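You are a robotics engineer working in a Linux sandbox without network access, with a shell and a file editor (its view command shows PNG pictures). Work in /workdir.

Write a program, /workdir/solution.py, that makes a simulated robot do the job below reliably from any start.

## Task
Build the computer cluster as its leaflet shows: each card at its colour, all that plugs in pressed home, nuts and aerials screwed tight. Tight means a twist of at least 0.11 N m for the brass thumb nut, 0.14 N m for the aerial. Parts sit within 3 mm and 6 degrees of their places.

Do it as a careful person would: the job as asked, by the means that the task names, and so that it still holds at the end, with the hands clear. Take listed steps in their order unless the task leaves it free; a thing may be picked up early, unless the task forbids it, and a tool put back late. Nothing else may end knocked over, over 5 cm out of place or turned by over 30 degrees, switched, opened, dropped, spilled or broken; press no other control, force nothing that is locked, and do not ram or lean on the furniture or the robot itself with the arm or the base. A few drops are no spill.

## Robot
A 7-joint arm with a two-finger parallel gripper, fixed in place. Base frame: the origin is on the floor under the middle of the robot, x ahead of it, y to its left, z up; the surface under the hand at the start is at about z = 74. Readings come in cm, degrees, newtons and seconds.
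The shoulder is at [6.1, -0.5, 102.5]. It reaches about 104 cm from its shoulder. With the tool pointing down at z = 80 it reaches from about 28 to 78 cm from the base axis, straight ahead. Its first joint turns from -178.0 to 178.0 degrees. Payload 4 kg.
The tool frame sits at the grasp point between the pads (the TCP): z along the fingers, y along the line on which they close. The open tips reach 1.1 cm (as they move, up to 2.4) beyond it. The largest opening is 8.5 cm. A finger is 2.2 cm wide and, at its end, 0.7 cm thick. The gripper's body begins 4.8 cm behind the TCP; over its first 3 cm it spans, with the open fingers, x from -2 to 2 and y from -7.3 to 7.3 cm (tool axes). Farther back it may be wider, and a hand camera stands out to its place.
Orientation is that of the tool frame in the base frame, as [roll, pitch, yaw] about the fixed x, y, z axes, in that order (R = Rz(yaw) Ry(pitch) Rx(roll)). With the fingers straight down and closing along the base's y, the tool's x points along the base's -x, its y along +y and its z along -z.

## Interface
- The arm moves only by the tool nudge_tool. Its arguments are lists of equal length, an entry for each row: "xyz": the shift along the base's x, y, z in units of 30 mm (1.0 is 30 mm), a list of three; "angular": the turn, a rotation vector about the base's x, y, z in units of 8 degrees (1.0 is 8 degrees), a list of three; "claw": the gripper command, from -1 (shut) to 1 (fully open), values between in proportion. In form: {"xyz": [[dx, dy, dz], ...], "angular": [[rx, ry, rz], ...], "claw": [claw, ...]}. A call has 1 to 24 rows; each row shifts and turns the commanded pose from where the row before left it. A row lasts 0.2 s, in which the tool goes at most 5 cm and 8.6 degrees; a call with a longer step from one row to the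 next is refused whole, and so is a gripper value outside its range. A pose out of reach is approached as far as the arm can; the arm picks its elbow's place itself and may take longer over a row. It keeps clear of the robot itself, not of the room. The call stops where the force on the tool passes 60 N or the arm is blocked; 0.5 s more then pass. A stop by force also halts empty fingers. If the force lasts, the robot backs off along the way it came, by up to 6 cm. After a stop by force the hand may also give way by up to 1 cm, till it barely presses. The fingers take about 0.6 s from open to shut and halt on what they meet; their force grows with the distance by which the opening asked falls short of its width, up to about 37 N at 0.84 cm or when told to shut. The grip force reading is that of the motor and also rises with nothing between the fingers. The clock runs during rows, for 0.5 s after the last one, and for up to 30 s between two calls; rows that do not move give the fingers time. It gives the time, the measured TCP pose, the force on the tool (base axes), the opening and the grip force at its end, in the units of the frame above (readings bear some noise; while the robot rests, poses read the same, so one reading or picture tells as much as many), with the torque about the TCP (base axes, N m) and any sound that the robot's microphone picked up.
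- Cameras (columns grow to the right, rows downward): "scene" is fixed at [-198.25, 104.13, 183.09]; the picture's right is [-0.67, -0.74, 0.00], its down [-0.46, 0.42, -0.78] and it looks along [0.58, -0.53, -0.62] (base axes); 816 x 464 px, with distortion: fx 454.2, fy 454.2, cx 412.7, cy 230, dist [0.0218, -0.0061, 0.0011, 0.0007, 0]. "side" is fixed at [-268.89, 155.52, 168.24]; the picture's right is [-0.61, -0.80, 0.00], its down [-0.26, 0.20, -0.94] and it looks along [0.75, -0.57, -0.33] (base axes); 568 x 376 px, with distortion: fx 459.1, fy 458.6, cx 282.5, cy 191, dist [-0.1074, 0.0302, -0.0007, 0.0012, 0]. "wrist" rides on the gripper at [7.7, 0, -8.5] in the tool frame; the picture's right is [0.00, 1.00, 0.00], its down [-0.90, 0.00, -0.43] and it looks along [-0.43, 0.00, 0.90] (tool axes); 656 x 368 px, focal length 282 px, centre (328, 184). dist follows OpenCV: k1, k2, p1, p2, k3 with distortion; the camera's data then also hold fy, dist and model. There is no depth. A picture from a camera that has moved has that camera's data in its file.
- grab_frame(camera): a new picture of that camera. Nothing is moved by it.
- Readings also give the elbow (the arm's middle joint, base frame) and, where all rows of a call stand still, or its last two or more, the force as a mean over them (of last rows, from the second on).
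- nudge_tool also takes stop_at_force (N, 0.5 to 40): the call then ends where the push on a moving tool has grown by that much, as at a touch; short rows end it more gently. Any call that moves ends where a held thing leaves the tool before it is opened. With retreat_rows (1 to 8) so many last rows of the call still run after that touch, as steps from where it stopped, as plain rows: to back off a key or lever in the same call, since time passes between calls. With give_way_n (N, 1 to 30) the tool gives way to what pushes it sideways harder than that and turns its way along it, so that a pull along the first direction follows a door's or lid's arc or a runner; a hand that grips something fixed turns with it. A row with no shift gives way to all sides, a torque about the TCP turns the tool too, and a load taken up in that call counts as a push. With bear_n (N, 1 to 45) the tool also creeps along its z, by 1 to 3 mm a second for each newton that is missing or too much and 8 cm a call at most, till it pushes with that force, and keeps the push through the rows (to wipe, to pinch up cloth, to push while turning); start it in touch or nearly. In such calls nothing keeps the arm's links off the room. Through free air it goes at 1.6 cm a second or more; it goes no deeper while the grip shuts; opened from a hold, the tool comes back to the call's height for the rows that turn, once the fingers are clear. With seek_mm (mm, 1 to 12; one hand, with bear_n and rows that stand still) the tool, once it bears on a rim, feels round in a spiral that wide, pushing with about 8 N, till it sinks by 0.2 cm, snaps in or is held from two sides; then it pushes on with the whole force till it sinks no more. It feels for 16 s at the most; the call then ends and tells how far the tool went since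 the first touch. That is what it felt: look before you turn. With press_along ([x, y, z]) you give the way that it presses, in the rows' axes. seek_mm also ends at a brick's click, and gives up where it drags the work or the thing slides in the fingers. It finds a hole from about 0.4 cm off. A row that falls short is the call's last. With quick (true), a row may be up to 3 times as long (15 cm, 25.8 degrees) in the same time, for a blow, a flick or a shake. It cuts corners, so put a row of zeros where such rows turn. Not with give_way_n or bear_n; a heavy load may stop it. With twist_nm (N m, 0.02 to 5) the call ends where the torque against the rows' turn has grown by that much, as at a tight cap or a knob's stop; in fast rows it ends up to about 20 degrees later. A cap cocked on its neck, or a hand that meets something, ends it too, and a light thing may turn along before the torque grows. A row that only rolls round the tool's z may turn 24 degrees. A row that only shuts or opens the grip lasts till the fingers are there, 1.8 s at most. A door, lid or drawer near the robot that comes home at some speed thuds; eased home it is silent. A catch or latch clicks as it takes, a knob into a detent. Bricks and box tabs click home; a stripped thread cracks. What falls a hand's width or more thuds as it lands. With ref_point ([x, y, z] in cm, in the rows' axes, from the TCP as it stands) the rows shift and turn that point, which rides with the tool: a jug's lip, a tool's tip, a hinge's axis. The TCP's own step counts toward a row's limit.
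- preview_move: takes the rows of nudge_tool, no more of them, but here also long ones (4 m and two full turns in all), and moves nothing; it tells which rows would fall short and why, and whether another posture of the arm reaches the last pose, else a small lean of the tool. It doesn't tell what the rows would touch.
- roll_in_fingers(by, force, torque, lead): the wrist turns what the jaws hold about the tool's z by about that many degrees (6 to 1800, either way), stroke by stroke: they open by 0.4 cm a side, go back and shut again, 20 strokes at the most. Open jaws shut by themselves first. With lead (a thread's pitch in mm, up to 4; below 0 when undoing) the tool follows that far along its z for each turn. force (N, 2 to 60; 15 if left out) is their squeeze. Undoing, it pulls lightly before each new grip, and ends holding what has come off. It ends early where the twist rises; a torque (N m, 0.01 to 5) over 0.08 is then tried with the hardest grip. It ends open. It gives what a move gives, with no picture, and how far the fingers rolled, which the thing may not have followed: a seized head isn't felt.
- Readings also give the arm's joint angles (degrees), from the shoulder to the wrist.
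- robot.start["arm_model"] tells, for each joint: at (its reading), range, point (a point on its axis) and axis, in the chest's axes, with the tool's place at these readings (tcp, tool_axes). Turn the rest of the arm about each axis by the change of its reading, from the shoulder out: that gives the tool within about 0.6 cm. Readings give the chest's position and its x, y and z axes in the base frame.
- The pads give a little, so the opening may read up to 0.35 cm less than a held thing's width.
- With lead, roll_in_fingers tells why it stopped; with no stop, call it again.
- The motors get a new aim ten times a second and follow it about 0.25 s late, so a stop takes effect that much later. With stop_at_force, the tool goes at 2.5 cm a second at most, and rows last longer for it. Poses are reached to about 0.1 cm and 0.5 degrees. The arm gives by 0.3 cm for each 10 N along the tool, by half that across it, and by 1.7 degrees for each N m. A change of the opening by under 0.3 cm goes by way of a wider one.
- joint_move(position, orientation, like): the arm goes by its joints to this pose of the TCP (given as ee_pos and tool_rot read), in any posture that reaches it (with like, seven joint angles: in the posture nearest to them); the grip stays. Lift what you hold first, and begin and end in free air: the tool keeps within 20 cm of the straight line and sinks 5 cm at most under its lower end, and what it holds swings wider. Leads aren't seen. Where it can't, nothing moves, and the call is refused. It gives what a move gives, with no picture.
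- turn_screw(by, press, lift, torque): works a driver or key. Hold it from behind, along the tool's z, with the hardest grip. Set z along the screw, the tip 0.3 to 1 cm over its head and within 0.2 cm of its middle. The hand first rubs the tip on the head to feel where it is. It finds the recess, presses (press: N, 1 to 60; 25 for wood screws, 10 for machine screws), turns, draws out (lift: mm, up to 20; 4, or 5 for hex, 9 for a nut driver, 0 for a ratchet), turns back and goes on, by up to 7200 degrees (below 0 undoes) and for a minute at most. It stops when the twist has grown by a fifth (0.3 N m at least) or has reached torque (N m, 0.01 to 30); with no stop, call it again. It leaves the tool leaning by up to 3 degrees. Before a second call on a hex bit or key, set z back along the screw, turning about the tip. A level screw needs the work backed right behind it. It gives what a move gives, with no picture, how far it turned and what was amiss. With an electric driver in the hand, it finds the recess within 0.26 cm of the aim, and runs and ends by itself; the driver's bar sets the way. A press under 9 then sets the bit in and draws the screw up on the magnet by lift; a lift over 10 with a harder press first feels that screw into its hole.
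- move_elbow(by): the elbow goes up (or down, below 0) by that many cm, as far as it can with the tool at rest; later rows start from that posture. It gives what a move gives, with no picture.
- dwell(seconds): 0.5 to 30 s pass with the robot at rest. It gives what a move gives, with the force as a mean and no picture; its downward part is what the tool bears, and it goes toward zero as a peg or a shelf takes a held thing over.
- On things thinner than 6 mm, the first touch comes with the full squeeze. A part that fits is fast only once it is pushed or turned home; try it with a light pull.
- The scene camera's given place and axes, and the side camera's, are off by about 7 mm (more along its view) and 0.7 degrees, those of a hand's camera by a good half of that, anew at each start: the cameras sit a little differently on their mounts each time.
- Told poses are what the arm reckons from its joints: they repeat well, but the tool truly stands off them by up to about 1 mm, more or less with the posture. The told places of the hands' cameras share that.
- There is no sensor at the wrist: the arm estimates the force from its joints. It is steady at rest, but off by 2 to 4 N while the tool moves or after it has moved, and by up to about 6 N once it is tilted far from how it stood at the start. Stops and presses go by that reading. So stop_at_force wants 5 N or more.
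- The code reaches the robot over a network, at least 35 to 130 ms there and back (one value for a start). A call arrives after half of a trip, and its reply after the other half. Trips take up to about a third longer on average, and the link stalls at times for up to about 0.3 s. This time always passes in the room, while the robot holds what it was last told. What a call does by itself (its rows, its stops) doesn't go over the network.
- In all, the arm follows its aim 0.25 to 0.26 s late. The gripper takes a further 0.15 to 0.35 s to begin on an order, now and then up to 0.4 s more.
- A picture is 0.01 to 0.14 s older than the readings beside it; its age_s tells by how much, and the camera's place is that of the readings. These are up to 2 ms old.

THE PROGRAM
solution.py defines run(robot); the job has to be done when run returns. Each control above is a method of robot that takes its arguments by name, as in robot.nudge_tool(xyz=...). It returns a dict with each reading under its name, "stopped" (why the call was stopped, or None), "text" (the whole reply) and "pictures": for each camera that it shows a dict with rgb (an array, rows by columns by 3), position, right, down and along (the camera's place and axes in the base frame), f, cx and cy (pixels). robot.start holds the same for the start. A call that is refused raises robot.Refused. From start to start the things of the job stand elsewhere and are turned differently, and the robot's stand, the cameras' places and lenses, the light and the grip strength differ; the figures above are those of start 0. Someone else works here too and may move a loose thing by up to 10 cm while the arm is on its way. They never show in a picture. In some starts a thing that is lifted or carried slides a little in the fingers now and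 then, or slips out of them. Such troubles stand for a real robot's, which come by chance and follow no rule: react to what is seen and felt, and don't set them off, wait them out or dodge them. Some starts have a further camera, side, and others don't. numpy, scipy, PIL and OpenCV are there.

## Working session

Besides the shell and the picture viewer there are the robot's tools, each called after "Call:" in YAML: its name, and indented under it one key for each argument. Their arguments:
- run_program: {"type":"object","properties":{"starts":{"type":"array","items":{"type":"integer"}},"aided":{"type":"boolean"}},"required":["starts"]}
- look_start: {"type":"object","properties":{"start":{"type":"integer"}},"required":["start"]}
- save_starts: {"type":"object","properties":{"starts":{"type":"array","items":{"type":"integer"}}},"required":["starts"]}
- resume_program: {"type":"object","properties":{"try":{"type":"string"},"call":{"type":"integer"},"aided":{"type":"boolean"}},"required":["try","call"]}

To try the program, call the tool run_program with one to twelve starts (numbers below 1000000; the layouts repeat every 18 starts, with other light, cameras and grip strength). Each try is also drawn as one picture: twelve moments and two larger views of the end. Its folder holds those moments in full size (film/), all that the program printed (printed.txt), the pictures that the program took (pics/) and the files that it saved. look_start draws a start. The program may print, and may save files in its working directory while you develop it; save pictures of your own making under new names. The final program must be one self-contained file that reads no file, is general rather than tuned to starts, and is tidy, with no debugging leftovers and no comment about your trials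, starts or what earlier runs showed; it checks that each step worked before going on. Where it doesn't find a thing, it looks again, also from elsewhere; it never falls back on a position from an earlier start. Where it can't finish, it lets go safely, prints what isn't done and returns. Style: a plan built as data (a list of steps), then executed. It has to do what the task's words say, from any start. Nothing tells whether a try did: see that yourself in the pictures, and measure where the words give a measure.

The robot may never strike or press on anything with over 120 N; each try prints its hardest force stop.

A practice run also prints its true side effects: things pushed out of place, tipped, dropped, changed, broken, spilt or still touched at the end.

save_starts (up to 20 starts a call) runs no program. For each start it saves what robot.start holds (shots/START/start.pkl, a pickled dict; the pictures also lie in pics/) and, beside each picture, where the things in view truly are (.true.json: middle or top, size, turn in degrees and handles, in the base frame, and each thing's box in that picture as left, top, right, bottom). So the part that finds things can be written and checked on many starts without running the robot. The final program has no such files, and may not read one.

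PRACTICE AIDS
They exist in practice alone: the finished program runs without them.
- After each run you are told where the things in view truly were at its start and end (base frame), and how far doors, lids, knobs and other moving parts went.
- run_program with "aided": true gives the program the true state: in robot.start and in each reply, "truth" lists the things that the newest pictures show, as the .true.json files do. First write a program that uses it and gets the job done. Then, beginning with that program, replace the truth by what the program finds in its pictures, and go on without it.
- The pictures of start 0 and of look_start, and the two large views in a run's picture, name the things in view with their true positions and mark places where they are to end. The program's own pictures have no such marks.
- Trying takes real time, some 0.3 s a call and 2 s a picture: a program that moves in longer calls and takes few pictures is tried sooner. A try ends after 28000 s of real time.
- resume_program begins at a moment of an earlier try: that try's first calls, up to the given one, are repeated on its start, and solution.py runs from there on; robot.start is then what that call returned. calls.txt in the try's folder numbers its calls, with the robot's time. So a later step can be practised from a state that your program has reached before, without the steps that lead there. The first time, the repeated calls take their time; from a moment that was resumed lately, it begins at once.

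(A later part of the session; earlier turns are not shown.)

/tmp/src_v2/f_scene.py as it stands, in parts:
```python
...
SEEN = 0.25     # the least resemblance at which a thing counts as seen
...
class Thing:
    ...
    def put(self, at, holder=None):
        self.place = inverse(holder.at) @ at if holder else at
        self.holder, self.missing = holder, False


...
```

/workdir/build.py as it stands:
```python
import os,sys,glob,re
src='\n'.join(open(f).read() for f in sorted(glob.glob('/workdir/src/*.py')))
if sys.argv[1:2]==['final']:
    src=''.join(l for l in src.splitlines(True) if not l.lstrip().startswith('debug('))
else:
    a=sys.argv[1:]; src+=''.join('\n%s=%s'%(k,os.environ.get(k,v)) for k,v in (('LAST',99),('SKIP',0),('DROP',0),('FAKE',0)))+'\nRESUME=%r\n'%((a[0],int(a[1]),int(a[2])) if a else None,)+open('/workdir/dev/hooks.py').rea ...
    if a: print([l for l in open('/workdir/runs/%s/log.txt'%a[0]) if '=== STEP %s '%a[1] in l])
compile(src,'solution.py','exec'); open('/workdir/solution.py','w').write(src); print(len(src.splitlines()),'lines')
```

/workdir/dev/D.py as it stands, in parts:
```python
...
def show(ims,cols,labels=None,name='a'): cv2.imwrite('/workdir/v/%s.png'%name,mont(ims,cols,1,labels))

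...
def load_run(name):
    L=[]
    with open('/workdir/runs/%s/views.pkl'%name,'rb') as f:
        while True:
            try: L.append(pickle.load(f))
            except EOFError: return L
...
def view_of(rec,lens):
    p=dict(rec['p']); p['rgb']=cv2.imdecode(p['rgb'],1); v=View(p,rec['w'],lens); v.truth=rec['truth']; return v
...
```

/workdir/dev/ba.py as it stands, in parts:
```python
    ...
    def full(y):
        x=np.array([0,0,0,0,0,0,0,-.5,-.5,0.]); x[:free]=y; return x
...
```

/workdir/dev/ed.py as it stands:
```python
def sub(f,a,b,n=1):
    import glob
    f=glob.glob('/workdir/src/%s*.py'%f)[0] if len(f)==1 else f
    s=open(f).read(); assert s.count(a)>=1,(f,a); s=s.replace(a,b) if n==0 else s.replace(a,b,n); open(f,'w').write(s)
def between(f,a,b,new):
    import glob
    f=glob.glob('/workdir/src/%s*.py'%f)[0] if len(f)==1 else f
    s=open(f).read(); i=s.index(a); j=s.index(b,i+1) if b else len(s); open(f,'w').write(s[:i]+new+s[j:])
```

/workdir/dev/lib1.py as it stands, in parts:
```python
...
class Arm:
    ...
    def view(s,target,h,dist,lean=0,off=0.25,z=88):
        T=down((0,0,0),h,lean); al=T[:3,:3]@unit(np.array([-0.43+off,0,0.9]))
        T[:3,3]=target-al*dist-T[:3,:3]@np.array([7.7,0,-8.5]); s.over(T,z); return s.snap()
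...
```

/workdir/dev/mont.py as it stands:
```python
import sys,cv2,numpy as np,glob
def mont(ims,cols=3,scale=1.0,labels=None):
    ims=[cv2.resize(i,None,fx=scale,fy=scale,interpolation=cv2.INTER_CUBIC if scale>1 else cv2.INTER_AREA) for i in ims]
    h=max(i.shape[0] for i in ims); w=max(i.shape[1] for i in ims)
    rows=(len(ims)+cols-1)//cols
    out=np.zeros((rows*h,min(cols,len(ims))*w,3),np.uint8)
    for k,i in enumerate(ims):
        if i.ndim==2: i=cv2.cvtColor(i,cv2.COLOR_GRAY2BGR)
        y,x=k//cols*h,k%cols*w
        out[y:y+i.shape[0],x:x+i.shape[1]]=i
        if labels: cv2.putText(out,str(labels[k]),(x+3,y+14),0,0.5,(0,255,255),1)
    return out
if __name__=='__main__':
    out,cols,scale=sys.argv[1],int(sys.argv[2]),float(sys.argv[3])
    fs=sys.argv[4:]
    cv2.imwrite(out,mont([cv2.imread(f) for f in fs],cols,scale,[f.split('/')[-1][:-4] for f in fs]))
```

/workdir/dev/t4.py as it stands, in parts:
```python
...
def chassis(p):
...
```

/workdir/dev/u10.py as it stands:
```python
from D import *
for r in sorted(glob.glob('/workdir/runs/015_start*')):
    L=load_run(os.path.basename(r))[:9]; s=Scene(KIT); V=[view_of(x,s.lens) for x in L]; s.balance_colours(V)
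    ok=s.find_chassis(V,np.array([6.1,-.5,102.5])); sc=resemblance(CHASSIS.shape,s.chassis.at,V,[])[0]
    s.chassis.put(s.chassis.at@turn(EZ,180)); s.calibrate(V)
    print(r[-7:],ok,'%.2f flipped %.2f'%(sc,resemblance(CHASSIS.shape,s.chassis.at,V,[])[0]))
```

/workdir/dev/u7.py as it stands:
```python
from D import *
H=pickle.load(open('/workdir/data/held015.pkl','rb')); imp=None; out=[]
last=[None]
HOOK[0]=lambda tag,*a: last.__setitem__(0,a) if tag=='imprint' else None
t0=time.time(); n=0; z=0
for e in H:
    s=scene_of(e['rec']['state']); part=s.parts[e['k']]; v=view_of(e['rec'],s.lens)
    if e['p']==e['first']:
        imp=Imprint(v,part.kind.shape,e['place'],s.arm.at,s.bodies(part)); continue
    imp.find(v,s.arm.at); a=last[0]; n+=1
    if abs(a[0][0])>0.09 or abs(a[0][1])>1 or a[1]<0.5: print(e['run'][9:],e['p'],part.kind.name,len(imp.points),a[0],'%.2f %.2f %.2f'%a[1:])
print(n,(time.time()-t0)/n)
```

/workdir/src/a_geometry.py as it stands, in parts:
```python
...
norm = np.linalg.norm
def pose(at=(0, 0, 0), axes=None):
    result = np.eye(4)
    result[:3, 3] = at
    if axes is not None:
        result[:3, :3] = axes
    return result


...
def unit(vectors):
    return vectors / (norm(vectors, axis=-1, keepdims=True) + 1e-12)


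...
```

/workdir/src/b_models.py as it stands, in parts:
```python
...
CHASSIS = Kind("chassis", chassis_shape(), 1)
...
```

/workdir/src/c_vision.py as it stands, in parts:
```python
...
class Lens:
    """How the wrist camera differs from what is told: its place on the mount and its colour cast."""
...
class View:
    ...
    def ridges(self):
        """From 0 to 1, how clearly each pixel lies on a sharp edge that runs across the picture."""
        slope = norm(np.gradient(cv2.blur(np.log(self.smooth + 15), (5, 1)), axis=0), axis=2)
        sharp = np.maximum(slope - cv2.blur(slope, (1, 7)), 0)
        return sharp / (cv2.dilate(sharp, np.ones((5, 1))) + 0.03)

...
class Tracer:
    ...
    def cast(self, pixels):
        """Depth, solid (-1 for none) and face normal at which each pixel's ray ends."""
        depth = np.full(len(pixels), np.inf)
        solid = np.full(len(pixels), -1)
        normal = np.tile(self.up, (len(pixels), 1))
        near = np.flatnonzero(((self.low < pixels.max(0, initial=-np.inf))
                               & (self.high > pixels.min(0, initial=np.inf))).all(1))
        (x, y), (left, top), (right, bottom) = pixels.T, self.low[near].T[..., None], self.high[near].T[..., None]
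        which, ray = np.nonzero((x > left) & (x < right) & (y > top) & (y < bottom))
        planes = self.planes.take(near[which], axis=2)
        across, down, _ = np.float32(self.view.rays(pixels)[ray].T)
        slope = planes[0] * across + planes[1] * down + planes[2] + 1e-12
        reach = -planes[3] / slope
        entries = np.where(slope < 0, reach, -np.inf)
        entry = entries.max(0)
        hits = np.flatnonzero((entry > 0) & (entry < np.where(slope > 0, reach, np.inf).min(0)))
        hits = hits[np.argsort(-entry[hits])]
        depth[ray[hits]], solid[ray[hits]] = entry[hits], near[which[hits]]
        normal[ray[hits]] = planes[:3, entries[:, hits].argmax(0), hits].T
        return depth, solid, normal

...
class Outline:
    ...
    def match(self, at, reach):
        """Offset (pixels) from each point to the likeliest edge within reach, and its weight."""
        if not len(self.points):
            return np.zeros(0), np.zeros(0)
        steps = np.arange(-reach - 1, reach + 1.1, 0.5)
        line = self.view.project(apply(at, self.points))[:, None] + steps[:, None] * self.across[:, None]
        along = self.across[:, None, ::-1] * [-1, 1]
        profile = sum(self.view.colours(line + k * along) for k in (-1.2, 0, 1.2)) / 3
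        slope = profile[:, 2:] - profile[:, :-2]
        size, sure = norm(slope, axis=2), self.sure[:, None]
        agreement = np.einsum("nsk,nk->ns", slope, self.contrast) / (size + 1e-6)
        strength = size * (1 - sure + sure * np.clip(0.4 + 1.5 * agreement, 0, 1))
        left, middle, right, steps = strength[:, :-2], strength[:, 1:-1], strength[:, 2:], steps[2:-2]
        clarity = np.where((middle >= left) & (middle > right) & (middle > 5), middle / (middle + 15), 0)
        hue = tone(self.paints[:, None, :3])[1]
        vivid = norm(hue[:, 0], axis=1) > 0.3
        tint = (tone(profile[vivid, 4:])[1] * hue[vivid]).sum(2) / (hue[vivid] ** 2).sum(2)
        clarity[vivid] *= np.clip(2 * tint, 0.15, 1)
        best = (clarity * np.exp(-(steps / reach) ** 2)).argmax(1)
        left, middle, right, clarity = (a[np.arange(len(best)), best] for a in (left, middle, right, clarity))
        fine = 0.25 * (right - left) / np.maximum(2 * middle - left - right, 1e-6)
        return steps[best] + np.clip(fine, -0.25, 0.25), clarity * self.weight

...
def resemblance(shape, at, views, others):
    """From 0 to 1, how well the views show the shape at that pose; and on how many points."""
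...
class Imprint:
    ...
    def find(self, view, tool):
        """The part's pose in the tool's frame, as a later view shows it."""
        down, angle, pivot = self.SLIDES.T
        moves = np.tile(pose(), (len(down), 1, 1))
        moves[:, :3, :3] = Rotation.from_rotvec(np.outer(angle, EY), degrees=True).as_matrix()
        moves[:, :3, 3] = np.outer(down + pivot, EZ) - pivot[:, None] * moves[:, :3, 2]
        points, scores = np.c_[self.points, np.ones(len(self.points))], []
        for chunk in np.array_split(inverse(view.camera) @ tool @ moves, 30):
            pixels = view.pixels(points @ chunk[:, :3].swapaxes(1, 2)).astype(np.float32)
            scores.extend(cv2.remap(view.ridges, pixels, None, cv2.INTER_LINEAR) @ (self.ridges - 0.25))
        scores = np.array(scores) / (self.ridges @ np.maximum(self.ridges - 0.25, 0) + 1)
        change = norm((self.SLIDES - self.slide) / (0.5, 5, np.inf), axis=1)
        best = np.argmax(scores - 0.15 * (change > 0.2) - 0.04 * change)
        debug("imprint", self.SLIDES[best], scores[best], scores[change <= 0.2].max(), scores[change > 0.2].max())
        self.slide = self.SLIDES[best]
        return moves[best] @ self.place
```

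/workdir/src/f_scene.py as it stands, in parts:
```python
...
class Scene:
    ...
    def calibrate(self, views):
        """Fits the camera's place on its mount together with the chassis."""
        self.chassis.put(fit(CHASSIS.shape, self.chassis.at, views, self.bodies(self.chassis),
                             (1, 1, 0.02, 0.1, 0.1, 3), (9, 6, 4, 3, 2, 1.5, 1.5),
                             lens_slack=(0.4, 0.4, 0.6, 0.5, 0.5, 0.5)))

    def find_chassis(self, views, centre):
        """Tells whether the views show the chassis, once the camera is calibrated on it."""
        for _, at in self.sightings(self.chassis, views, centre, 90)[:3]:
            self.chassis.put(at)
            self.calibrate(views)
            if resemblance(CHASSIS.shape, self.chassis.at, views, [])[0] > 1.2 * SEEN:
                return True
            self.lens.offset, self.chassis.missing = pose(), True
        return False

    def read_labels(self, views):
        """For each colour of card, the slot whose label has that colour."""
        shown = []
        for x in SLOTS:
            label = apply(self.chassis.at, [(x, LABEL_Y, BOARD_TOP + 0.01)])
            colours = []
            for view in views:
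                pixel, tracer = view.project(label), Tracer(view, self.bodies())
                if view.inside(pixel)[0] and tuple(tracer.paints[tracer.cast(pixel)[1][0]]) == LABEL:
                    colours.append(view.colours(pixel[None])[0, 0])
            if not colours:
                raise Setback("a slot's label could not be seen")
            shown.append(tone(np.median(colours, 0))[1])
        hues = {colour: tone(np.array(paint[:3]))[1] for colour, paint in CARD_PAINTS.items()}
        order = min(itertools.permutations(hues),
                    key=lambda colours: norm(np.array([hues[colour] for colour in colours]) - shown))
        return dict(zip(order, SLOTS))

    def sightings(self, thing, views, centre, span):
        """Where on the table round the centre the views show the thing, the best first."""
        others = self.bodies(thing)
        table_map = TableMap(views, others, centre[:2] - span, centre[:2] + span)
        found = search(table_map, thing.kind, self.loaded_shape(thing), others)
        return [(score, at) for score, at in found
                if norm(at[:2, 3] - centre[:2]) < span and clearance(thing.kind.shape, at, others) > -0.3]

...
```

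```bash
cd /workdir/dev && python - <<'E'
from ed import *
between('f','''    def find_chassis''','''    def read_labels''','''    def find_chassis(self, views, centre):
        """Tells whether the views show the chassis, once the camera is calibrated on it."""
        found = [(1.6 * SEEN, None, pose())]
        for _, at in self.sightings(self.chassis, views, centre, 90)[:3]:
            self.lens.offset = pose()
            self.chassis.put(at)
            self.calibrate(views)
            found.append((resemblance(CHASSIS.shape, self.chassis.at, views, [])[0], self.chassis.at, self.lens.offset))
        _, self.chassis.place, self.lens.offset = max(found, key=lambda entry: entry[0])
        self.chassis.missing = self.chassis.place is None
        return not self.chassis.missing

''')
sub('c','''        depth = np.full(len(pixels), np.inf)
        solid''','''        pixels = np.asarray(pixels, float)
        depth = np.full(len(pixels), np.inf)
        solid''')
sub('c','''        down, angle, pivot = self.SLIDES.T
''','''        if not len(self.points):
            return self.place
        down, angle, pivot = self.SLIDES.T
''')
E
python u7.py | tail -50; python u10.py
```

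```text
25 64 blue card 1290 [-0.12  3.6   2.  ] 0.02 0.02 0.14
25 70 locking bar 2744 [0. 0. 0.] -0.08 -0.08 -0.16
25 125 aerial 912 [-0.08  0.    0.  ] -0.04 -0.04 -0.19
25 131 aerial 900 [0.08 0.6  2.  ] -0.18 -0.18 -0.21
28 32 radio module 887 [-0.16  0.6   1.  ] 0.39 0.14 0.39
28 36 dust filter 1315 [0.08 0.3  0.  ] -0.05 -0.05 -0.10
28 42 fan 1306 [0.  0.3 1. ] 0.35 0.35 0.33
28 46 drive 1127 [0.  0.3 2. ] 0.21 0.21 0.05
28 50 drive 997 [0.48 0.3  2.  ] 0.19 -0.45 0.19
28 54 red card 1332 [ 0.08 -0.3   2.  ] 0.33 0.33 0.30
28 58 yellow card 1377 [0.04 0.3  2.  ] 0.42 0.42 0.34
28 62 green card 1291 [-0.08  0.    0.  ] 0.33 0.34 0.30
28 66 blue card 1318 [-0.08  0.6   1.  ] 0.29 0.29 0.30
28 110 aerial 921 [0.08 0.   0.  ] -0.17 -0.17 -0.19
28 114 aerial 856 [0.04 0.   0.  ] -0.09 -0.09 -0.15
29 28 dust filter 1003 [0.  0.3 2. ] 0.07 0.07 -0.03
29 34 fan 1610 [0.04 0.6  0.  ] 0.18 0.18 0.08
29 38 drive 1074 [0.04 0.3  1.  ] 0.21 0.21 0.10
29 42 drive 983 [-0.04  0.3   2.  ] 0.18 0.18 0.12
29 46 red card 1184 [0.08 0.6  1.  ] 0.27 0.27 0.28
29 50 yellow card 967 [0.04 0.9  1.  ] 0.20 0.20 0.26
29 54 green card 947 [0.  0.9 1. ] 0.28 0.28 0.30
29 58 blue card 942 [0.  0.9 2. ] 0.34 0.34 0.34
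29 162 aerial 852 [ 0.  -0.3  2. ] -0.19 -0.19 -0.12
29 166 aerial 834 [-0.04 -0.9   0.  ] -0.16 -0.16 -0.17
31 31 dust filter 1009 [0. 0. 0.] 0.03 0.03 -0.14
31 37 fan 1331 [0.08 0.6  0.  ] -0.25 -0.25 -0.24
31 41 drive 1146 [-0.08  0.    0.  ] 0.33 0.33 0.22
31 45 drive 1086 [-0.08  0.3   2.  ] 0.19 0.19 0.25
31 49 red card 1042 [0.  0.6 2. ] 0.17 0.17 0.18
31 53 yellow card 1293 [ 0.08 -0.6   2.  ] 0.31 0.31 0.34
31 57 green card 972 [0.04 0.   0.  ] 0.21 0.21 0.14
31 61 blue card 1269 [0. 0. 0.] 0.37 0.37 0.27
31 62 blue card 1269 [0.04 3.   2.  ] 0.23 0.01 0.23
31 63 blue card 1269 [0.  2.4 2. ] 0.17 0.17 0.18
31 64 blue card 1269 [-0.08  1.8   2.  ] 0.03 0.03 0.19
31 65 blue card 1269 [-0.16  1.2   2.  ] 0.20 0.20 0.22
31 71 locking bar 2702 [0.32 4.2  0.  ] -0.13 -0.62 -0.13
31 87 boot stick 442 [ 0.  -0.9  1. ] 0.38 0.38 0.46
31 91 boot stick 444 [ 0.  -0.9  1. ] 0.38 0.38 0.48
31 99 boot stick 447 [ 0.08 -0.6   0.  ] 0.33 0.33 0.38
31 103 aerial 931 [-0.08  0.3   2.  ] -0.27 -0.27 -0.16
31 104 aerial 931 [-0.16  0.9   2.  ] -0.36 -0.36 -0.20
31 105 aerial 931 [-0.12  1.2   1.  ] -0.22 -0.22 -0.24
31 106 aerial 931 [-0.2  1.8  2. ] -0.29 -0.29 -0.21
31 107 aerial 931 [-0.24  0.9   1.  ] -0.18 -0.18 -0.18
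31 108 aerial 931 [-0.4 -0.6  2. ] -0.16 -0.36 -0.16
31 109 aerial 931 [-0.4 -0.6  2. ] -0.21 -0.21 -0.21
31 114 aerial 859 [0. 0. 0.] -0.16 -0.16 -0.26
140 0.2299704568726676
start18 True 0.68 flipped 0.44
start21 True 0.70 flipped 0.43
start23 True 0.63 flipped 0.36
start24 True 0.61 flipped 0.33
start25 True 0.66 flipped 0.37
start28 True 0.76 flipped 0.43
start29 True 0.72 flipped 0.41
start31 True 0.80 flipped 0.52
```

```bash
cd /workdir/dev && python - <<'E'
from ed import *
between('c','''            scores.extend(cv2.remap(view.ridges''','''        change = norm(''','''            ridges = cv2.remap(view.ridges, pixels, None, cv2.INTER_LINEAR)
            scores.extend(unit(ridges - ridges.mean(1, keepdims=True)) @ unit(self.ridges - self.ridges.mean()))
        scores = np.array(scores)
''')
E
python u7.py | awk '{printf "%s | ", $0} NR%2==0{print ""}' | tr -s ' '| tail -40
```

```text
18 55 red card 1204 [-0.08 1.2 1. ] 0.74 0.74 0.73 | 18 80 yellow card 1010 [-0.04 -2.7 2. ] 0.76 0.45 0.76 | 
18 81 yellow card 1010 [-0.08 -2.4 2. ] 0.66 0.66 0.63 | 18 82 yellow card 1010 [-0.04 -3. 1. ] 0.79 0.79 0.78 | 
18 83 yellow card 1010 [-0.04 -3. 1. ] 0.68 0.68 0.66 | 18 84 yellow card 1010 [-0.08 -3.6 2. ] 0.69 0.69 0.70 | 
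18 85 yellow card 1010 [-0.08 -4.2 2. ] 0.67 0.67 0.65 | 18 98 locking bar 2598 [-0.08 0.6 0. ] 0.47 0.47 0.51 | 
21 28 dust filter 1208 [0. 0. 0.] 0.44 0.44 0.35 | 21 34 fan 1449 [0.04 0. 0. ] 0.47 0.47 0.43 | 
21 51 red card 1095 [-0.08 1.5 2. ] 0.45 0.45 0.45 | 21 52 red card 1095 [-0.04 1.2 2. ] 0.37 0.37 0.37 | 
21 127 aerial 971 [-0.08 0.6 2. ] 0.22 0.22 0.27 | 21 131 aerial 963 [-0.04 0. 0. ] 0.32 0.32 0.30 | 
23 74 dust filter 965 [ 0.16 -2.1 1. ] 0.43 0.25 0.43 | 23 110 drive 849 [ 0.08 -0.6 0. ] 0.49 0.49 0.50 | 
23 114 red card 943 [0. 0.9 1. ] 0.38 0.38 0.37 | 23 118 yellow card 924 [ 0.08 -0.3 0. ] 0.44 0.44 0.45 | 
23 122 green card 976 [ 0.08 -0.6 2. ] 0.48 0.48 0.52 | 23 126 blue card 985 [0. 0.6 2. ] 0.50 0.50 0.50 | 
23 252 boot stick 382 [ 0.12 -3.6 0. ] 0.74 0.55 0.74 | 23 256 aerial 744 [ 0.04 -0.3 1. ] 0.34 0.34 0.29 | 
25 61 blue card 1290 [-0.08 3.9 2. ] 0.48 0.27 0.48 | 25 62 blue card 1290 [-0.12 4.5 2. ] 0.49 0.49 0.47 | 
25 63 blue card 1290 [-0.12 3.6 2. ] 0.43 0.43 0.52 | 25 64 blue card 1290 [-0.12 3.6 2. ] 0.46 0.46 0.54 | 
25 125 aerial 912 [-0.08 0. 0. ] 0.46 0.46 0.34 | 25 131 aerial 900 [0.08 0.6 2. ] 0.38 0.38 0.37 | 
28 32 radio module 887 [-0.16 0.3 1. ] 0.65 0.40 0.65 | 28 36 dust filter 1315 [0.08 0. 0. ] 0.46 0.46 0.42 | 
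28 50 drive 997 [0.48 0.3 2. ] 0.53 0.00 0.53 | 28 110 aerial 921 [0.08 0.3 0. ] 0.25 0.25 0.23 | 
28 114 aerial 856 [0. 0. 0.] 0.31 0.31 0.27 | 29 162 aerial 852 [0.04 0.3 0. ] 0.31 0.31 0.37 | 
29 166 aerial 834 [-0.04 -0.3 1. ] 0.36 0.36 0.36 | 31 31 dust filter 1009 [0. 0. 0.] 0.49 0.49 0.35 | 
31 37 fan 1331 [0.08 0.6 0. ] 0.33 0.33 0.33 | 31 49 red card 1042 [0. 0.9 1. ] 0.49 0.49 0.49 | 
31 62 blue card 1269 [0.04 3. 2. ] 0.59 0.39 0.59 | 31 63 blue card 1269 [-0.04 2.4 2. ] 0.55 0.55 0.55 | 
31 64 blue card 1269 [-0.12 1.8 2. ] 0.45 0.45 0.56 | 31 65 blue card 1269 [-0.2 1.2 2. ] 0.55 0.55 0.56 | 
31 71 locking bar 2702 [0.32 3.9 0. ] 0.50 0.15 0.50 | 31 103 aerial 931 [-0.08 0.3 2. ] 0.21 0.21 0.31 | 
31 104 aerial 931 [-0.16 0.9 2. ] 0.14 0.14 0.27 | 31 105 aerial 931 [-0.12 1.5 1. ] 0.25 0.25 0.23 | 
31 106 aerial 931 [-0.2 1.8 2. ] 0.20 0.20 0.26 | 31 107 aerial 931 [-0.24 0.9 1. ] 0.27 0.27 0.27 | 
31 108 aerial 931 [-0.32 1.2 2. ] 0.13 0.13 0.29 | 31 109 aerial 931 [-0.36 0.3 2. ] 0.19 0.19 0.23 | 
31 114 aerial 859 [0. 0. 0.] 0.28 0.28 0.25 | 140 0.26349327223641533 | 
```

```bash
cd /workdir && SKIP=3 python build.py && rm -rf runs/01[0-5]*/pics
```

```text
1848 lines
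```

Call:
run_program:
  starts: [24,29]
  aided: true

```text
start 24: the program ran to its end; ended at 1390 s after 659 calls; force stops 0; side effects: none; picture: runs/016_start24/film.png
truly, at the start (base frame, cm): cluster chassis middle [43.4, 33.7, 79.6], turned -25.0 degrees; dust filter middle [68.4, 18.5, 77.9], turned -45.0 degrees; cluster fan middle [60.5, -7.1, 77.0], turned 45.0 degrees; locking bar middle [32.9, 20.5, 74.4], turned -41.0 degrees; red computer card middle [29.0, 55.1, 78.6], turned -45.0 degrees; boot stick middle [10.2, 46.4, 76.2], turned -45.0 degrees; yellow computer card middle [23.9, 60.2, 78.6], turned -45.0 degrees; boot stick middle [12.6, 44.0, 76.2], turned -45.0 degrees; green computer card middle [31.6, 52.6, 78.6], turned -45.0 degrees; boot stick middle [15.0, 41.6, 76.2], turned -45.0 degrees; blue computer card middle [26.5, 57.7, 78.6], turned -45.0 degrees; boot stick middle [17.4, 39.2, 76.2], turned -45.0 degrees; storage drive middle [62.8, 24.2, 78.3], turned -45.0 degrees; storage drive middle [65.6, 21.4, 78.3], turned -45.0 degrees; power module middle [64.4, -1.1, 75.7], turned -94.0 degrees; radio module middle [48.4, -1.2, 75.3], turned 154.0 degrees
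truly, at the end (base frame, cm): cluster chassis middle [43.5, 33.6, 79.6], turned -25.0 degrees; dust filter middle [31.3, 39.3, 78.6], turned -25.0 degrees; cluster fan middle [34.2, 37.9, 78.1], turned 155.0 degrees; locking bar middle [42.9, 32.4, 84.0], turned -25.0 degrees; red computer card middle [39.2, 35.6, 79.4], turned -25.0 degrees; boot stick middle [39.8, 36.9, 84.6], turned -25.0 degrees; yellow computer card middle [42.1, 34.3, 79.4], turned -25.0 degrees; green computer card middle [45.0, 33.0, 79.4], turned -25.0 degrees; blue computer card middle [39.6, 66.0, 74.9], turned -27.0 degrees; storage drive middle [52.9, 29.2, 79.0], turned -25.0 degrees; storage drive middle [55.6, 27.9, 79.0], turned -25.0 degrees; power module middle [35.9, 29.6, 76.9], turned 155.0 degrees; radio module middle [45.2, 25.2, 76.5], turned 155.0 degrees; brass thumb nut middle [35.8, 35.6, 85.1], turned 39.0 degrees; aerial middle [34.6, 45.9, 81.7], turned 110.0 degrees
blue card: it did not go in
blue card: it did not go in
blue card: it did not go in
SKIPPED the blue card could not be put in
boot stick: it is not in its place
boot stick: it found no way there; nothing moved
boot stick: it found no way there; nothing moved
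SKIPPED the boot stick could not be put in
aerial: it is not in its place
aerial: it was not where it had been seen
aerial: it was not where it had been seen
SKIPPED the aerial could not be put in
aerial: it was not where it had been seen
aerial: it was not where it had been seen
aerial: it was not where it had been seen
SKIPPED the aerial could not be put in
The cluster is built.

start 29: the program ran to its end; ended at 1125 s after 499 calls; force stops 0; side effects: none; picture: runs/016_start29/film.png
truly, at the start (base frame, cm): cluster chassis middle [34.6, 40.3, 79.6], turned -45.0 degrees; dust filter middle [61.4, 25.6, 77.9], turned -45.0 degrees; cluster fan middle [41.2, 54.2, 77.0], turned -87.0 degrees; locking bar middle [6.0, 61.8, 74.4], turned 115.0 degrees; red computer card middle [21.9, 62.2, 78.6], turned -45.0 degrees; boot stick middle [3.1, 53.5, 76.2], turned -45.0 degrees; yellow computer card middle [16.8, 67.3, 78.6], turned -45.0 degrees; boot stick middle [5.5, 51.1, 76.2], turned -45.0 degrees; green computer card middle [24.5, 59.7, 78.6], turned -45.0 degrees; boot stick middle [7.9, 48.6, 76.2], turned -45.0 degrees; blue computer card middle [19.4, 64.8, 78.6], turned -45.0 degrees; boot stick middle [10.3, 46.2, 76.2], turned -45.0 degrees; storage drive middle [55.7, 31.3, 78.3], turned -45.0 degrees; storage drive middle [58.5, 28.4, 78.3], turned -45.0 degrees; power module middle [49.0, 46.4, 75.7], turned -67.0 degrees; radio module middle [34.7, 8.7, 75.3], turned -111.0 degrees
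truly, at the end (base frame, cm): cluster chassis middle [34.6, 40.3, 79.6], turned -45.0 degrees; dust filter middle [25.1, 49.8, 78.6], turned -45.0 degrees; cluster fan middle [27.4, 47.6, 78.1], turned -45.0 degrees; locking bar middle [33.5, 39.4, 84.0], turned 135.0 degrees; red computer card middle [31.3, 43.7, 79.4], turned -45.0 degrees; boot stick middle [32.2, 44.7, 84.6], turned -45.0 degrees; yellow computer card middle [33.5, 41.4, 79.4], turned -45.0 degrees; boot stick middle [39.0, 37.9, 84.6], turned -45.0 degrees; green computer card middle [35.8, 39.2, 79.4], turned -45.0 degrees; boot stick middle [36.8, 40.2, 84.6], turned -45.0 degrees; blue computer card middle [38.0, 36.9, 79.4], turned -45.0 degrees; boot stick middle [34.5, 42.4, 84.6], turned -45.0 degrees; storage drive middle [41.9, 33.0, 79.0], turned -45.0 degrees; storage drive middle [44.1, 30.8, 79.0], turned -45.0 degrees; power module middle [26.0, 39.1, 76.9], turned -45.0 degrees; radio module middle [33.4, 31.7, 76.6], turned -45.0 degrees
thumb nut: stopped in row 1: the held thing left the tool; the commanded pose is now the measured one
thumb nut: no grip was found for it
thumb nut: no grip was found for it
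SKIPPED the thumb nut could not be put in
The cluster is built.
```

```bash
cd /workdir && awk '/=== STEP 8 /,/=== STEP 11 /' runs/016_start24/log.txt | tr -s ' ' | cut -c1-190
```

```text
 397 p59 c222 === STEP 8 green card real 474 cpu 54 mem 259
 397 p59 c222 plan green card cost 2.42 w1.6 grip [ 0. -0. 7.4] lean3 roll-17 open3.4 c0.06 | lean0 roll25 open2.1 c1.64 True
 400 p60 c224 follow green card 0.53 d [ 0.01 -0. -0. ] [ 0. -0.1 0. ] ERR [-0.01 -0.03 -0.04] yaw0 tilt2/3
 406 p60 c228 gripped green card 1.60 1.60
 406 p61 c229 imprinted green card
 411 p62 c233 imprint [-0.08 0.6 1. ] 0.5699765 0.5699765 0.56715083
 411 p62 c233 held green card 0.41 d [ 0.09 0.02 -0.08] [0.3 0.6 0.2] ERR [0.12 0.1 0.06] yaw1 tilt1/1
 411 p62 c233 follow chassis 0.60 d [ 0.01 0.02 -0. ] [ 0. -0. -0.] ERR [ 0.11 -0.01 -0.01] yaw-0 tilt0/0
 414 p63 c235 imprint [-0.08 0.6 2. ] 0.57537454 0.57537454 0.5682577
 414 p63 c235 held green card 0.50 d [-0.01 -0.01 0. ] [ 0.1 0. -0. ] ERR [0.07 0.13 0.02] yaw1 tilt0/1
 414 p63 c235 follow chassis 0.55 d [-0.02 0. -0.01] [0. 0. 0.] ERR [ 0.09 -0.01 -0.02] yaw-0 tilt0/0
 416 p63 c236 before green card [-0.08 -0.04 4.99] ERR [0.1 0.06 0.05] yaw0 tilt0/1
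 421 p63 c237 seek green card [0.07 0.02 0.66] stopped in row 20: the force on the tool changed by as much None None F [1.2, 2.2, 0.1] w 1.60 j7 23.20 ERR [0.11 0.1 0.02] yaw0 tilt0/0
 423 p63 c238 seek green card [0.13 0.11 0.08] snap None F [-5.3, -4.4, 30.3] w 1.60 j7 23.30 ERR [0.07 0.08 0.04] yaw0 tilt1/0
 428 p64 c243 follow chassis 0.48 d [-0.01 -0.01 0.02] [ 0. -0. -0.] ERR [ 0.08 -0.02 0. ] yaw-0 tilt0/0
 428 p64 c243 confirm green card 0.61 d [ 0. 0.01 -0.01] [-0. 0.5 0.4] ERR [ 0. -0.03 -0.03] yaw0 tilt0/1
 428 p64 c243 === STEP 9 blue card real 521 cpu 57 mem 259
 428 p64 c243 plan blue card cost 2.42 w1.6 grip [ 0. -0. 7.4] lean3 roll-24 open3.4 c0.06 | lean0 roll28 open2.1 c1.64 True
 433 p65 c245 follow blue card 0.56 d [-0.03 0. 0. ] [0. 0. 0.2] ERR [-0. 0.01 -0.03] yaw0 tilt3/3
 438 p65 c248 gripped blue card 1.60 1.60
 438 p66 c249 imprinted blue card
 444 p67 c253 imprint [0.24 3. 1. ] 0.54465526 0.21015036 0.54481053
 444 p67 c253 held blue card 0.36 d [0.46 0. 0.23] [ 0. 3. -0.] ERR [0.05 0.27 0.17] yaw0 tilt3/1
 444 p67 c253 follow chassis 0.54 d [ 0.03 -0.05 -0. ] [-0. -0. -0.] ERR [ 0.11 -0.07 -0. ] yaw-0 tilt0/0
 446 p68 c255 imprint [0.28 2.1 1. ] 0.59952754 0.59952754 0.60121536
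 446 p68 c255 held blue card 0.46 d [-0.14 0.09 0.05] [-0.3 -0.9 0.2] ERR [0.12 0.08 0.13] yaw-0 tilt1/2
 446 p68 c255 follow chassis 0.54 d [-0.02 0.04 0.01] [-0. -0. 0.] ERR [ 0.09 -0.03 0.01] yaw-0 tilt0/0
 449 p68 c257 before blue card [-0.05 0.05 4.91] ERR [0.13 0.17 0.1 ] yaw-0 tilt0/1
 451 p68 c258 seek blue card [-0.03 0.03 4.17] stopped in row 7: the force on the tool changed by as much a None None F [1.5, -0.4, 1.4] w 1.60 j7 27.30 ERR [0.15 0.25 0.06] yaw-0 tilt0/3
 460 p68 c259 seek blue card [0.67 1.64 1.67] it sank and bears again, or is held from t None [1.0, 2.57, -2.54] F [-0.9, 1.3, 3.2] w 1.60 j7 23.10 ERR [ 0.7 1.55 -0.86] yaw0 tilt6/33
 461 p68 c260 SETBACK blue card it did not go in
 464 p69 c264 imprint [ 0.64 -5.4 1. ] 0.37925103 0.0435173 0.37925103
 464 p69 c264 held blue card 0.18 d [-1.16 -0.09 0.32] [ 0.3 -7.5 -0.1] ERR [ 0.42 1.17 -1.01] yaw0 tilt7/27
 464 p69 c264 follow chassis 0.57 d [ 0.01 -0.05 0. ] [-0. -0. -0.] ERR [ 0.1 -0.08 0.01] yaw-0 tilt0/0
 467 p70 c267 imprint [ 0.6 -6. 2. ] 0.3064335 0.3064335 0.3723669
 467 p70 c267 held blue card 0.29 d [ 0.01 0. -0.04] [-0. -0.6 0. ] ERR [ 0.53 1.25 -0.8 ] yaw-0 tilt1/19
 467 p70 c267 follow chassis 0.55 d [-0.03 0.06 -0.01] [-0. -0. 0.] ERR [ 0.06 -0.02 0. ] yaw-0 tilt0/0
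 470 p70 c269 before blue card [0.01 0.1 4.92] ERR [ 0.47 1.2 -0.69] yaw-0 tilt0/19
 472 p70 c270 seek blue card [0.06 0.12 3.81] stopped in row 8: the force on the tool changed by as much a None None F [-0.5, -1.4, 1.0] w 1.60 j7 30.60 ERR [ 0.52 1.22 -0.7 ] yaw-0 tilt0/19
 486 p70 c271 seek blue card [0.77 2.17 0.81] it sank and bears again, or is held from t None [1.43, 2.27, -2.98] F [-2.1, -2.3, 4.0] w 1.60 j7 30.10 ERR [ 0.82 1.97 -1.52] yaw-0 tilt4/39
 486 p70 c272 SETBACK blue card it did not go in
 489 p71 c276 imprint [ 0.68 -6.3 2. ] 0.31820467 0.31820467 0.40772745
 489 p71 c276 held blue card 0.26 d [-0.04 0. 0.08] [-0. -0.3 -0. ] ERR [ 0.78 1.8 -1.29] yaw-0 tilt0/31
 489 p71 c276 follow chassis 0.56 d [ 0.02 -0.02 -0.01] [ 0. 0. -0.] ERR [ 0.09 -0.04 -0.01] yaw-0 tilt0/0
 492 p72 c278 imprint [ 0.72 -7.2 2. ] 0.33409494 0.33409494 0.38779578
 492 p72 c278 held blue card 0.28 d [-0.12 -0. 0.03] [-0. -0.9 -0. ] ERR [ 0.77 1.75 -1.29] yaw0 tilt1/31
 492 p72 c278 follow chassis 0.51 d [ 0.03 0. -0.01] [0. 0. 0.] ERR [ 0.12 -0.04 -0.01] yaw-0 tilt0/0
 494 p72 c279 before blue card [ 0. -0.07 4.95] ERR [ 0.82 1.74 -1.28] yaw-0 tilt0/30
 497 p72 c280 seek blue card [0.11 0.09 3.54] stopped in row 10: the force on the tool changed by as much None None F [0.5, 0.8, 1.4] w 1.60 j7 30.20 ERR [ 0.81 1.79 -1.3 ] yaw-0 tilt0/30
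 514 p72 c281 seek blue card [0.44 0.79 3.14] None [0.4, 0.62, -0.39] F [-1.6, 3.5, 8.1] w 1.60 j7 30.70 ERR [ 0.55 1.47 -1.1 ] yaw-0 tilt0/23
 515 p72 c282 SETBACK blue card it did not go in
 516 p72 c283 SKIPPED the blue card could not be put in
 520 p73 c286 imprint [ 0.64 -6.6 2. ] 0.22554591 0.22554591 0.3053276
 520 p73 c286 held blue card 0.16 d [ 0.08 0. -0.07] [0. 0.6 0. ] ERR [ 1.08 1.17 -1.07] yaw0 tilt3/23
 520 p73 c286 follow card rack 0.73 d [-0.07 0. 0. ] [-0. -0. 0.1] 
 524 p74 c288 imprint [ 0.64 -7.5 2. ] 0.23836604 0.23836604 0.34693557
 524 p74 c288 held blue card 0.18 d [-0.12 -0. -0.02] [-0. -0.9 0. ] ERR [ 1.04 1.05 -1.01] yaw0 tilt3/24
 524 p74 c288 follow card rack 0.76 d [ 0.06 -0.04 0. ] [-0. -0. -0.] 
 525 p74 c289 before blue card [-0.07 -0.09 2.01] ERR [ 1.02 1.12 -1.02] yaw0 tilt2/24
 528 p74 c290 seek blue card [-0.05 0.06 -0.05] None None F [-1.3, -0.3, 4.4] w 1.60 j7 -30.40 ERR [ 1.03 1.04 -0.98] yaw-0 tilt2/23
 529 p74 c291 ! nudge_tool thud [23.86, 59.79, 84.55] [-1.0, -1.5, 0.9] 3.44
 530 p74 c292 === STEP 10 locking bar real 715 cpu 63 mem 259
 536 p76 c296 inspect locking bar 0.68 at [33.05 20.51 74.38] [-0. -0. 1.] d [-0. -0. -0.01] [-0. -0. 0.] ERR [ 0.15 0.01 -0.02] yaw-0 tilt0/0 [0.68 0.68]
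 536 p76 c296 plan locking bar cost 1.89 w1.5 grip [ 0. -0. 0.14] lean0 roll-78 open3.3 c0.08 | lean0 roll-66 open3.3 c0.64 True
 539 p77 c298 follow locking bar 0.83 d [-0.02 -0.02 -0. ] [-0. -0. 0.] ERR [ 0.12 -0.01 -0.02] yaw-0 tilt0/0
 547 p77 c301 gripped locking bar 1.49 1.48
 547 p78 c302 imprinted locking bar
 552 p79 c306 imprint [-0.04 0.9 0. ] 0.5131236 0.5131236 0.5657107
 552 p79 c306 held locking bar 0.73 d [ 0.04 -0.01 -0.04] [ 0. 0.9 -0.1] ERR [ 0.06 -0.01 -0.08] yaw-0 tilt1/1
 552 p79 c306 follow chassis 0.62 d [-0.02 0.03 0.01] [0. 0. 0.] ERR [ 0.1 -0.01 -0.01] yaw-0 tilt0/0
 553 p80 c308 imprint [-0.04 0.6 0. ] 0.6363867 0.6363867 0.6777392
 553 p80 c308 held locking bar 0.77 d [-0.01 -0.01 -0. ] [-0. -0.3 0. ] ERR [ 0.09 -0.03 0.07] yaw-0 tilt1/1
 553 p80 c308 follow chassis 0.58 d [ 0.02 -0.05 -0.01] [-0. 0. 0.] ERR [ 0.12 -0.05 -0.02] yaw-0 tilt0/0
 555 p80 c309 before locking bar [ 0.02 -0. 2.06] ERR [ 0.05 -0.02 0.04] yaw-0 tilt0/1
 558 p80 c310 seek locking bar [0.07 0. 0.06] None None F [0.5, -1.6, 4.3] w 1.48 j7 -56.30 ERR [ 0.1 -0.01 0.04] yaw-0 tilt1/0
 562 p81 c314 follow chassis 0.63 d [-0.03 0.02 -0.01] [-0. 0. -0.] ERR [ 0.09 -0.03 -0.03] yaw-0 tilt0/0
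 562 p81 c314 confirm locking bar 0.84 d [0.05 0.02 0.04] [-0. -0.1 -0.2] ERR [0.05 0.01 0.01] yaw-0 tilt0/0
 569 p81 c318 pressed locking bar -0.03 None [-1.0, -0.4, 3.3]
 570 p81 c319 === STEP 11 thumb nut real 758 cpu 67 mem 259
```

```bash
cd /workdir/dev && cat pics.py ov.py; cat > zoom.py <<'E'
from D import *
# zoom.py COLS x0,y0,x1,y1 scale run:pics
ims=[];lab=[]; x0,y0,x1,y1=map(int,sys.argv[2].split(',')); sc=float(sys.argv[3])
for a in sys.argv[4:]:
    r,ps=a.split(':'); L=load_run(r.replace('_','_start'))
    for p in map(int,ps.split(',')):
        v=view_of(L[p],Lens()); ims.append(cv2.resize(v.rgb[y0:y1,x0:x1,::-1],None,fx=sc,fy=sc,interpolation=cv2.INTER_CUBIC)); lab.append('%s:%d'%(r,p))
if os.path.exists('/workdir/v/a.png'): os.remove('/workdir/v/a.png')
show(ims,int(sys.argv[1]),lab)
E
python zoom.py 4 278,140,378,340 3.5 016_24:61,62,66,67
```

```text
from D import *
# usage: pics.py cols run:pic ...
ims=[];lab=[];C={}
for a in sys.argv[2:]:
    r,ps=a.split(':'); r=r.replace('_','_start'); L=C.setdefault(r,None) or load_run(r)
    for p in ps.split(','):
        ims.append(np.ascontiguousarray(cv2.imdecode(L[int(p)]['p']['rgb'],1)[::-1,::-1,::-1])); lab.append(a.split(':')[0]+':'+p)
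c=int(sys.argv[1]); k=min(1,2.1/c)
show([cv2.resize(i,None,fx=k,fy=k,interpolation=cv2.INTER_AREA) for i in ims],c,lab)
from D import *
# usage: ov.py cols run:pic[:partindex] ...   overlay of the held part (or given part) as the program believed it
ims=[];lab=[];C={}
cols=int(sys.argv[1])
for a in sys.argv[2:]:
    f=a.split(':'); r=f[0].replace('_','_start')
    if r not in C: C[r]=load_run(r)
    for p in f[1].split(','):
        rec=C[r][int(p)]; s=scene_of(rec['state']); v=view_of(rec,s.lens)
        part=s.parts[int(f[2])] if len(f)>2 else s.held_by(s.arm)[0]
        ims.append(draw(v,[(part.kind.shape,part.at)],s.bodies(part),pad=28,size=(1300//cols,520))); lab.append(f[0]+':'+p)
show(ims,cols,lab)
```

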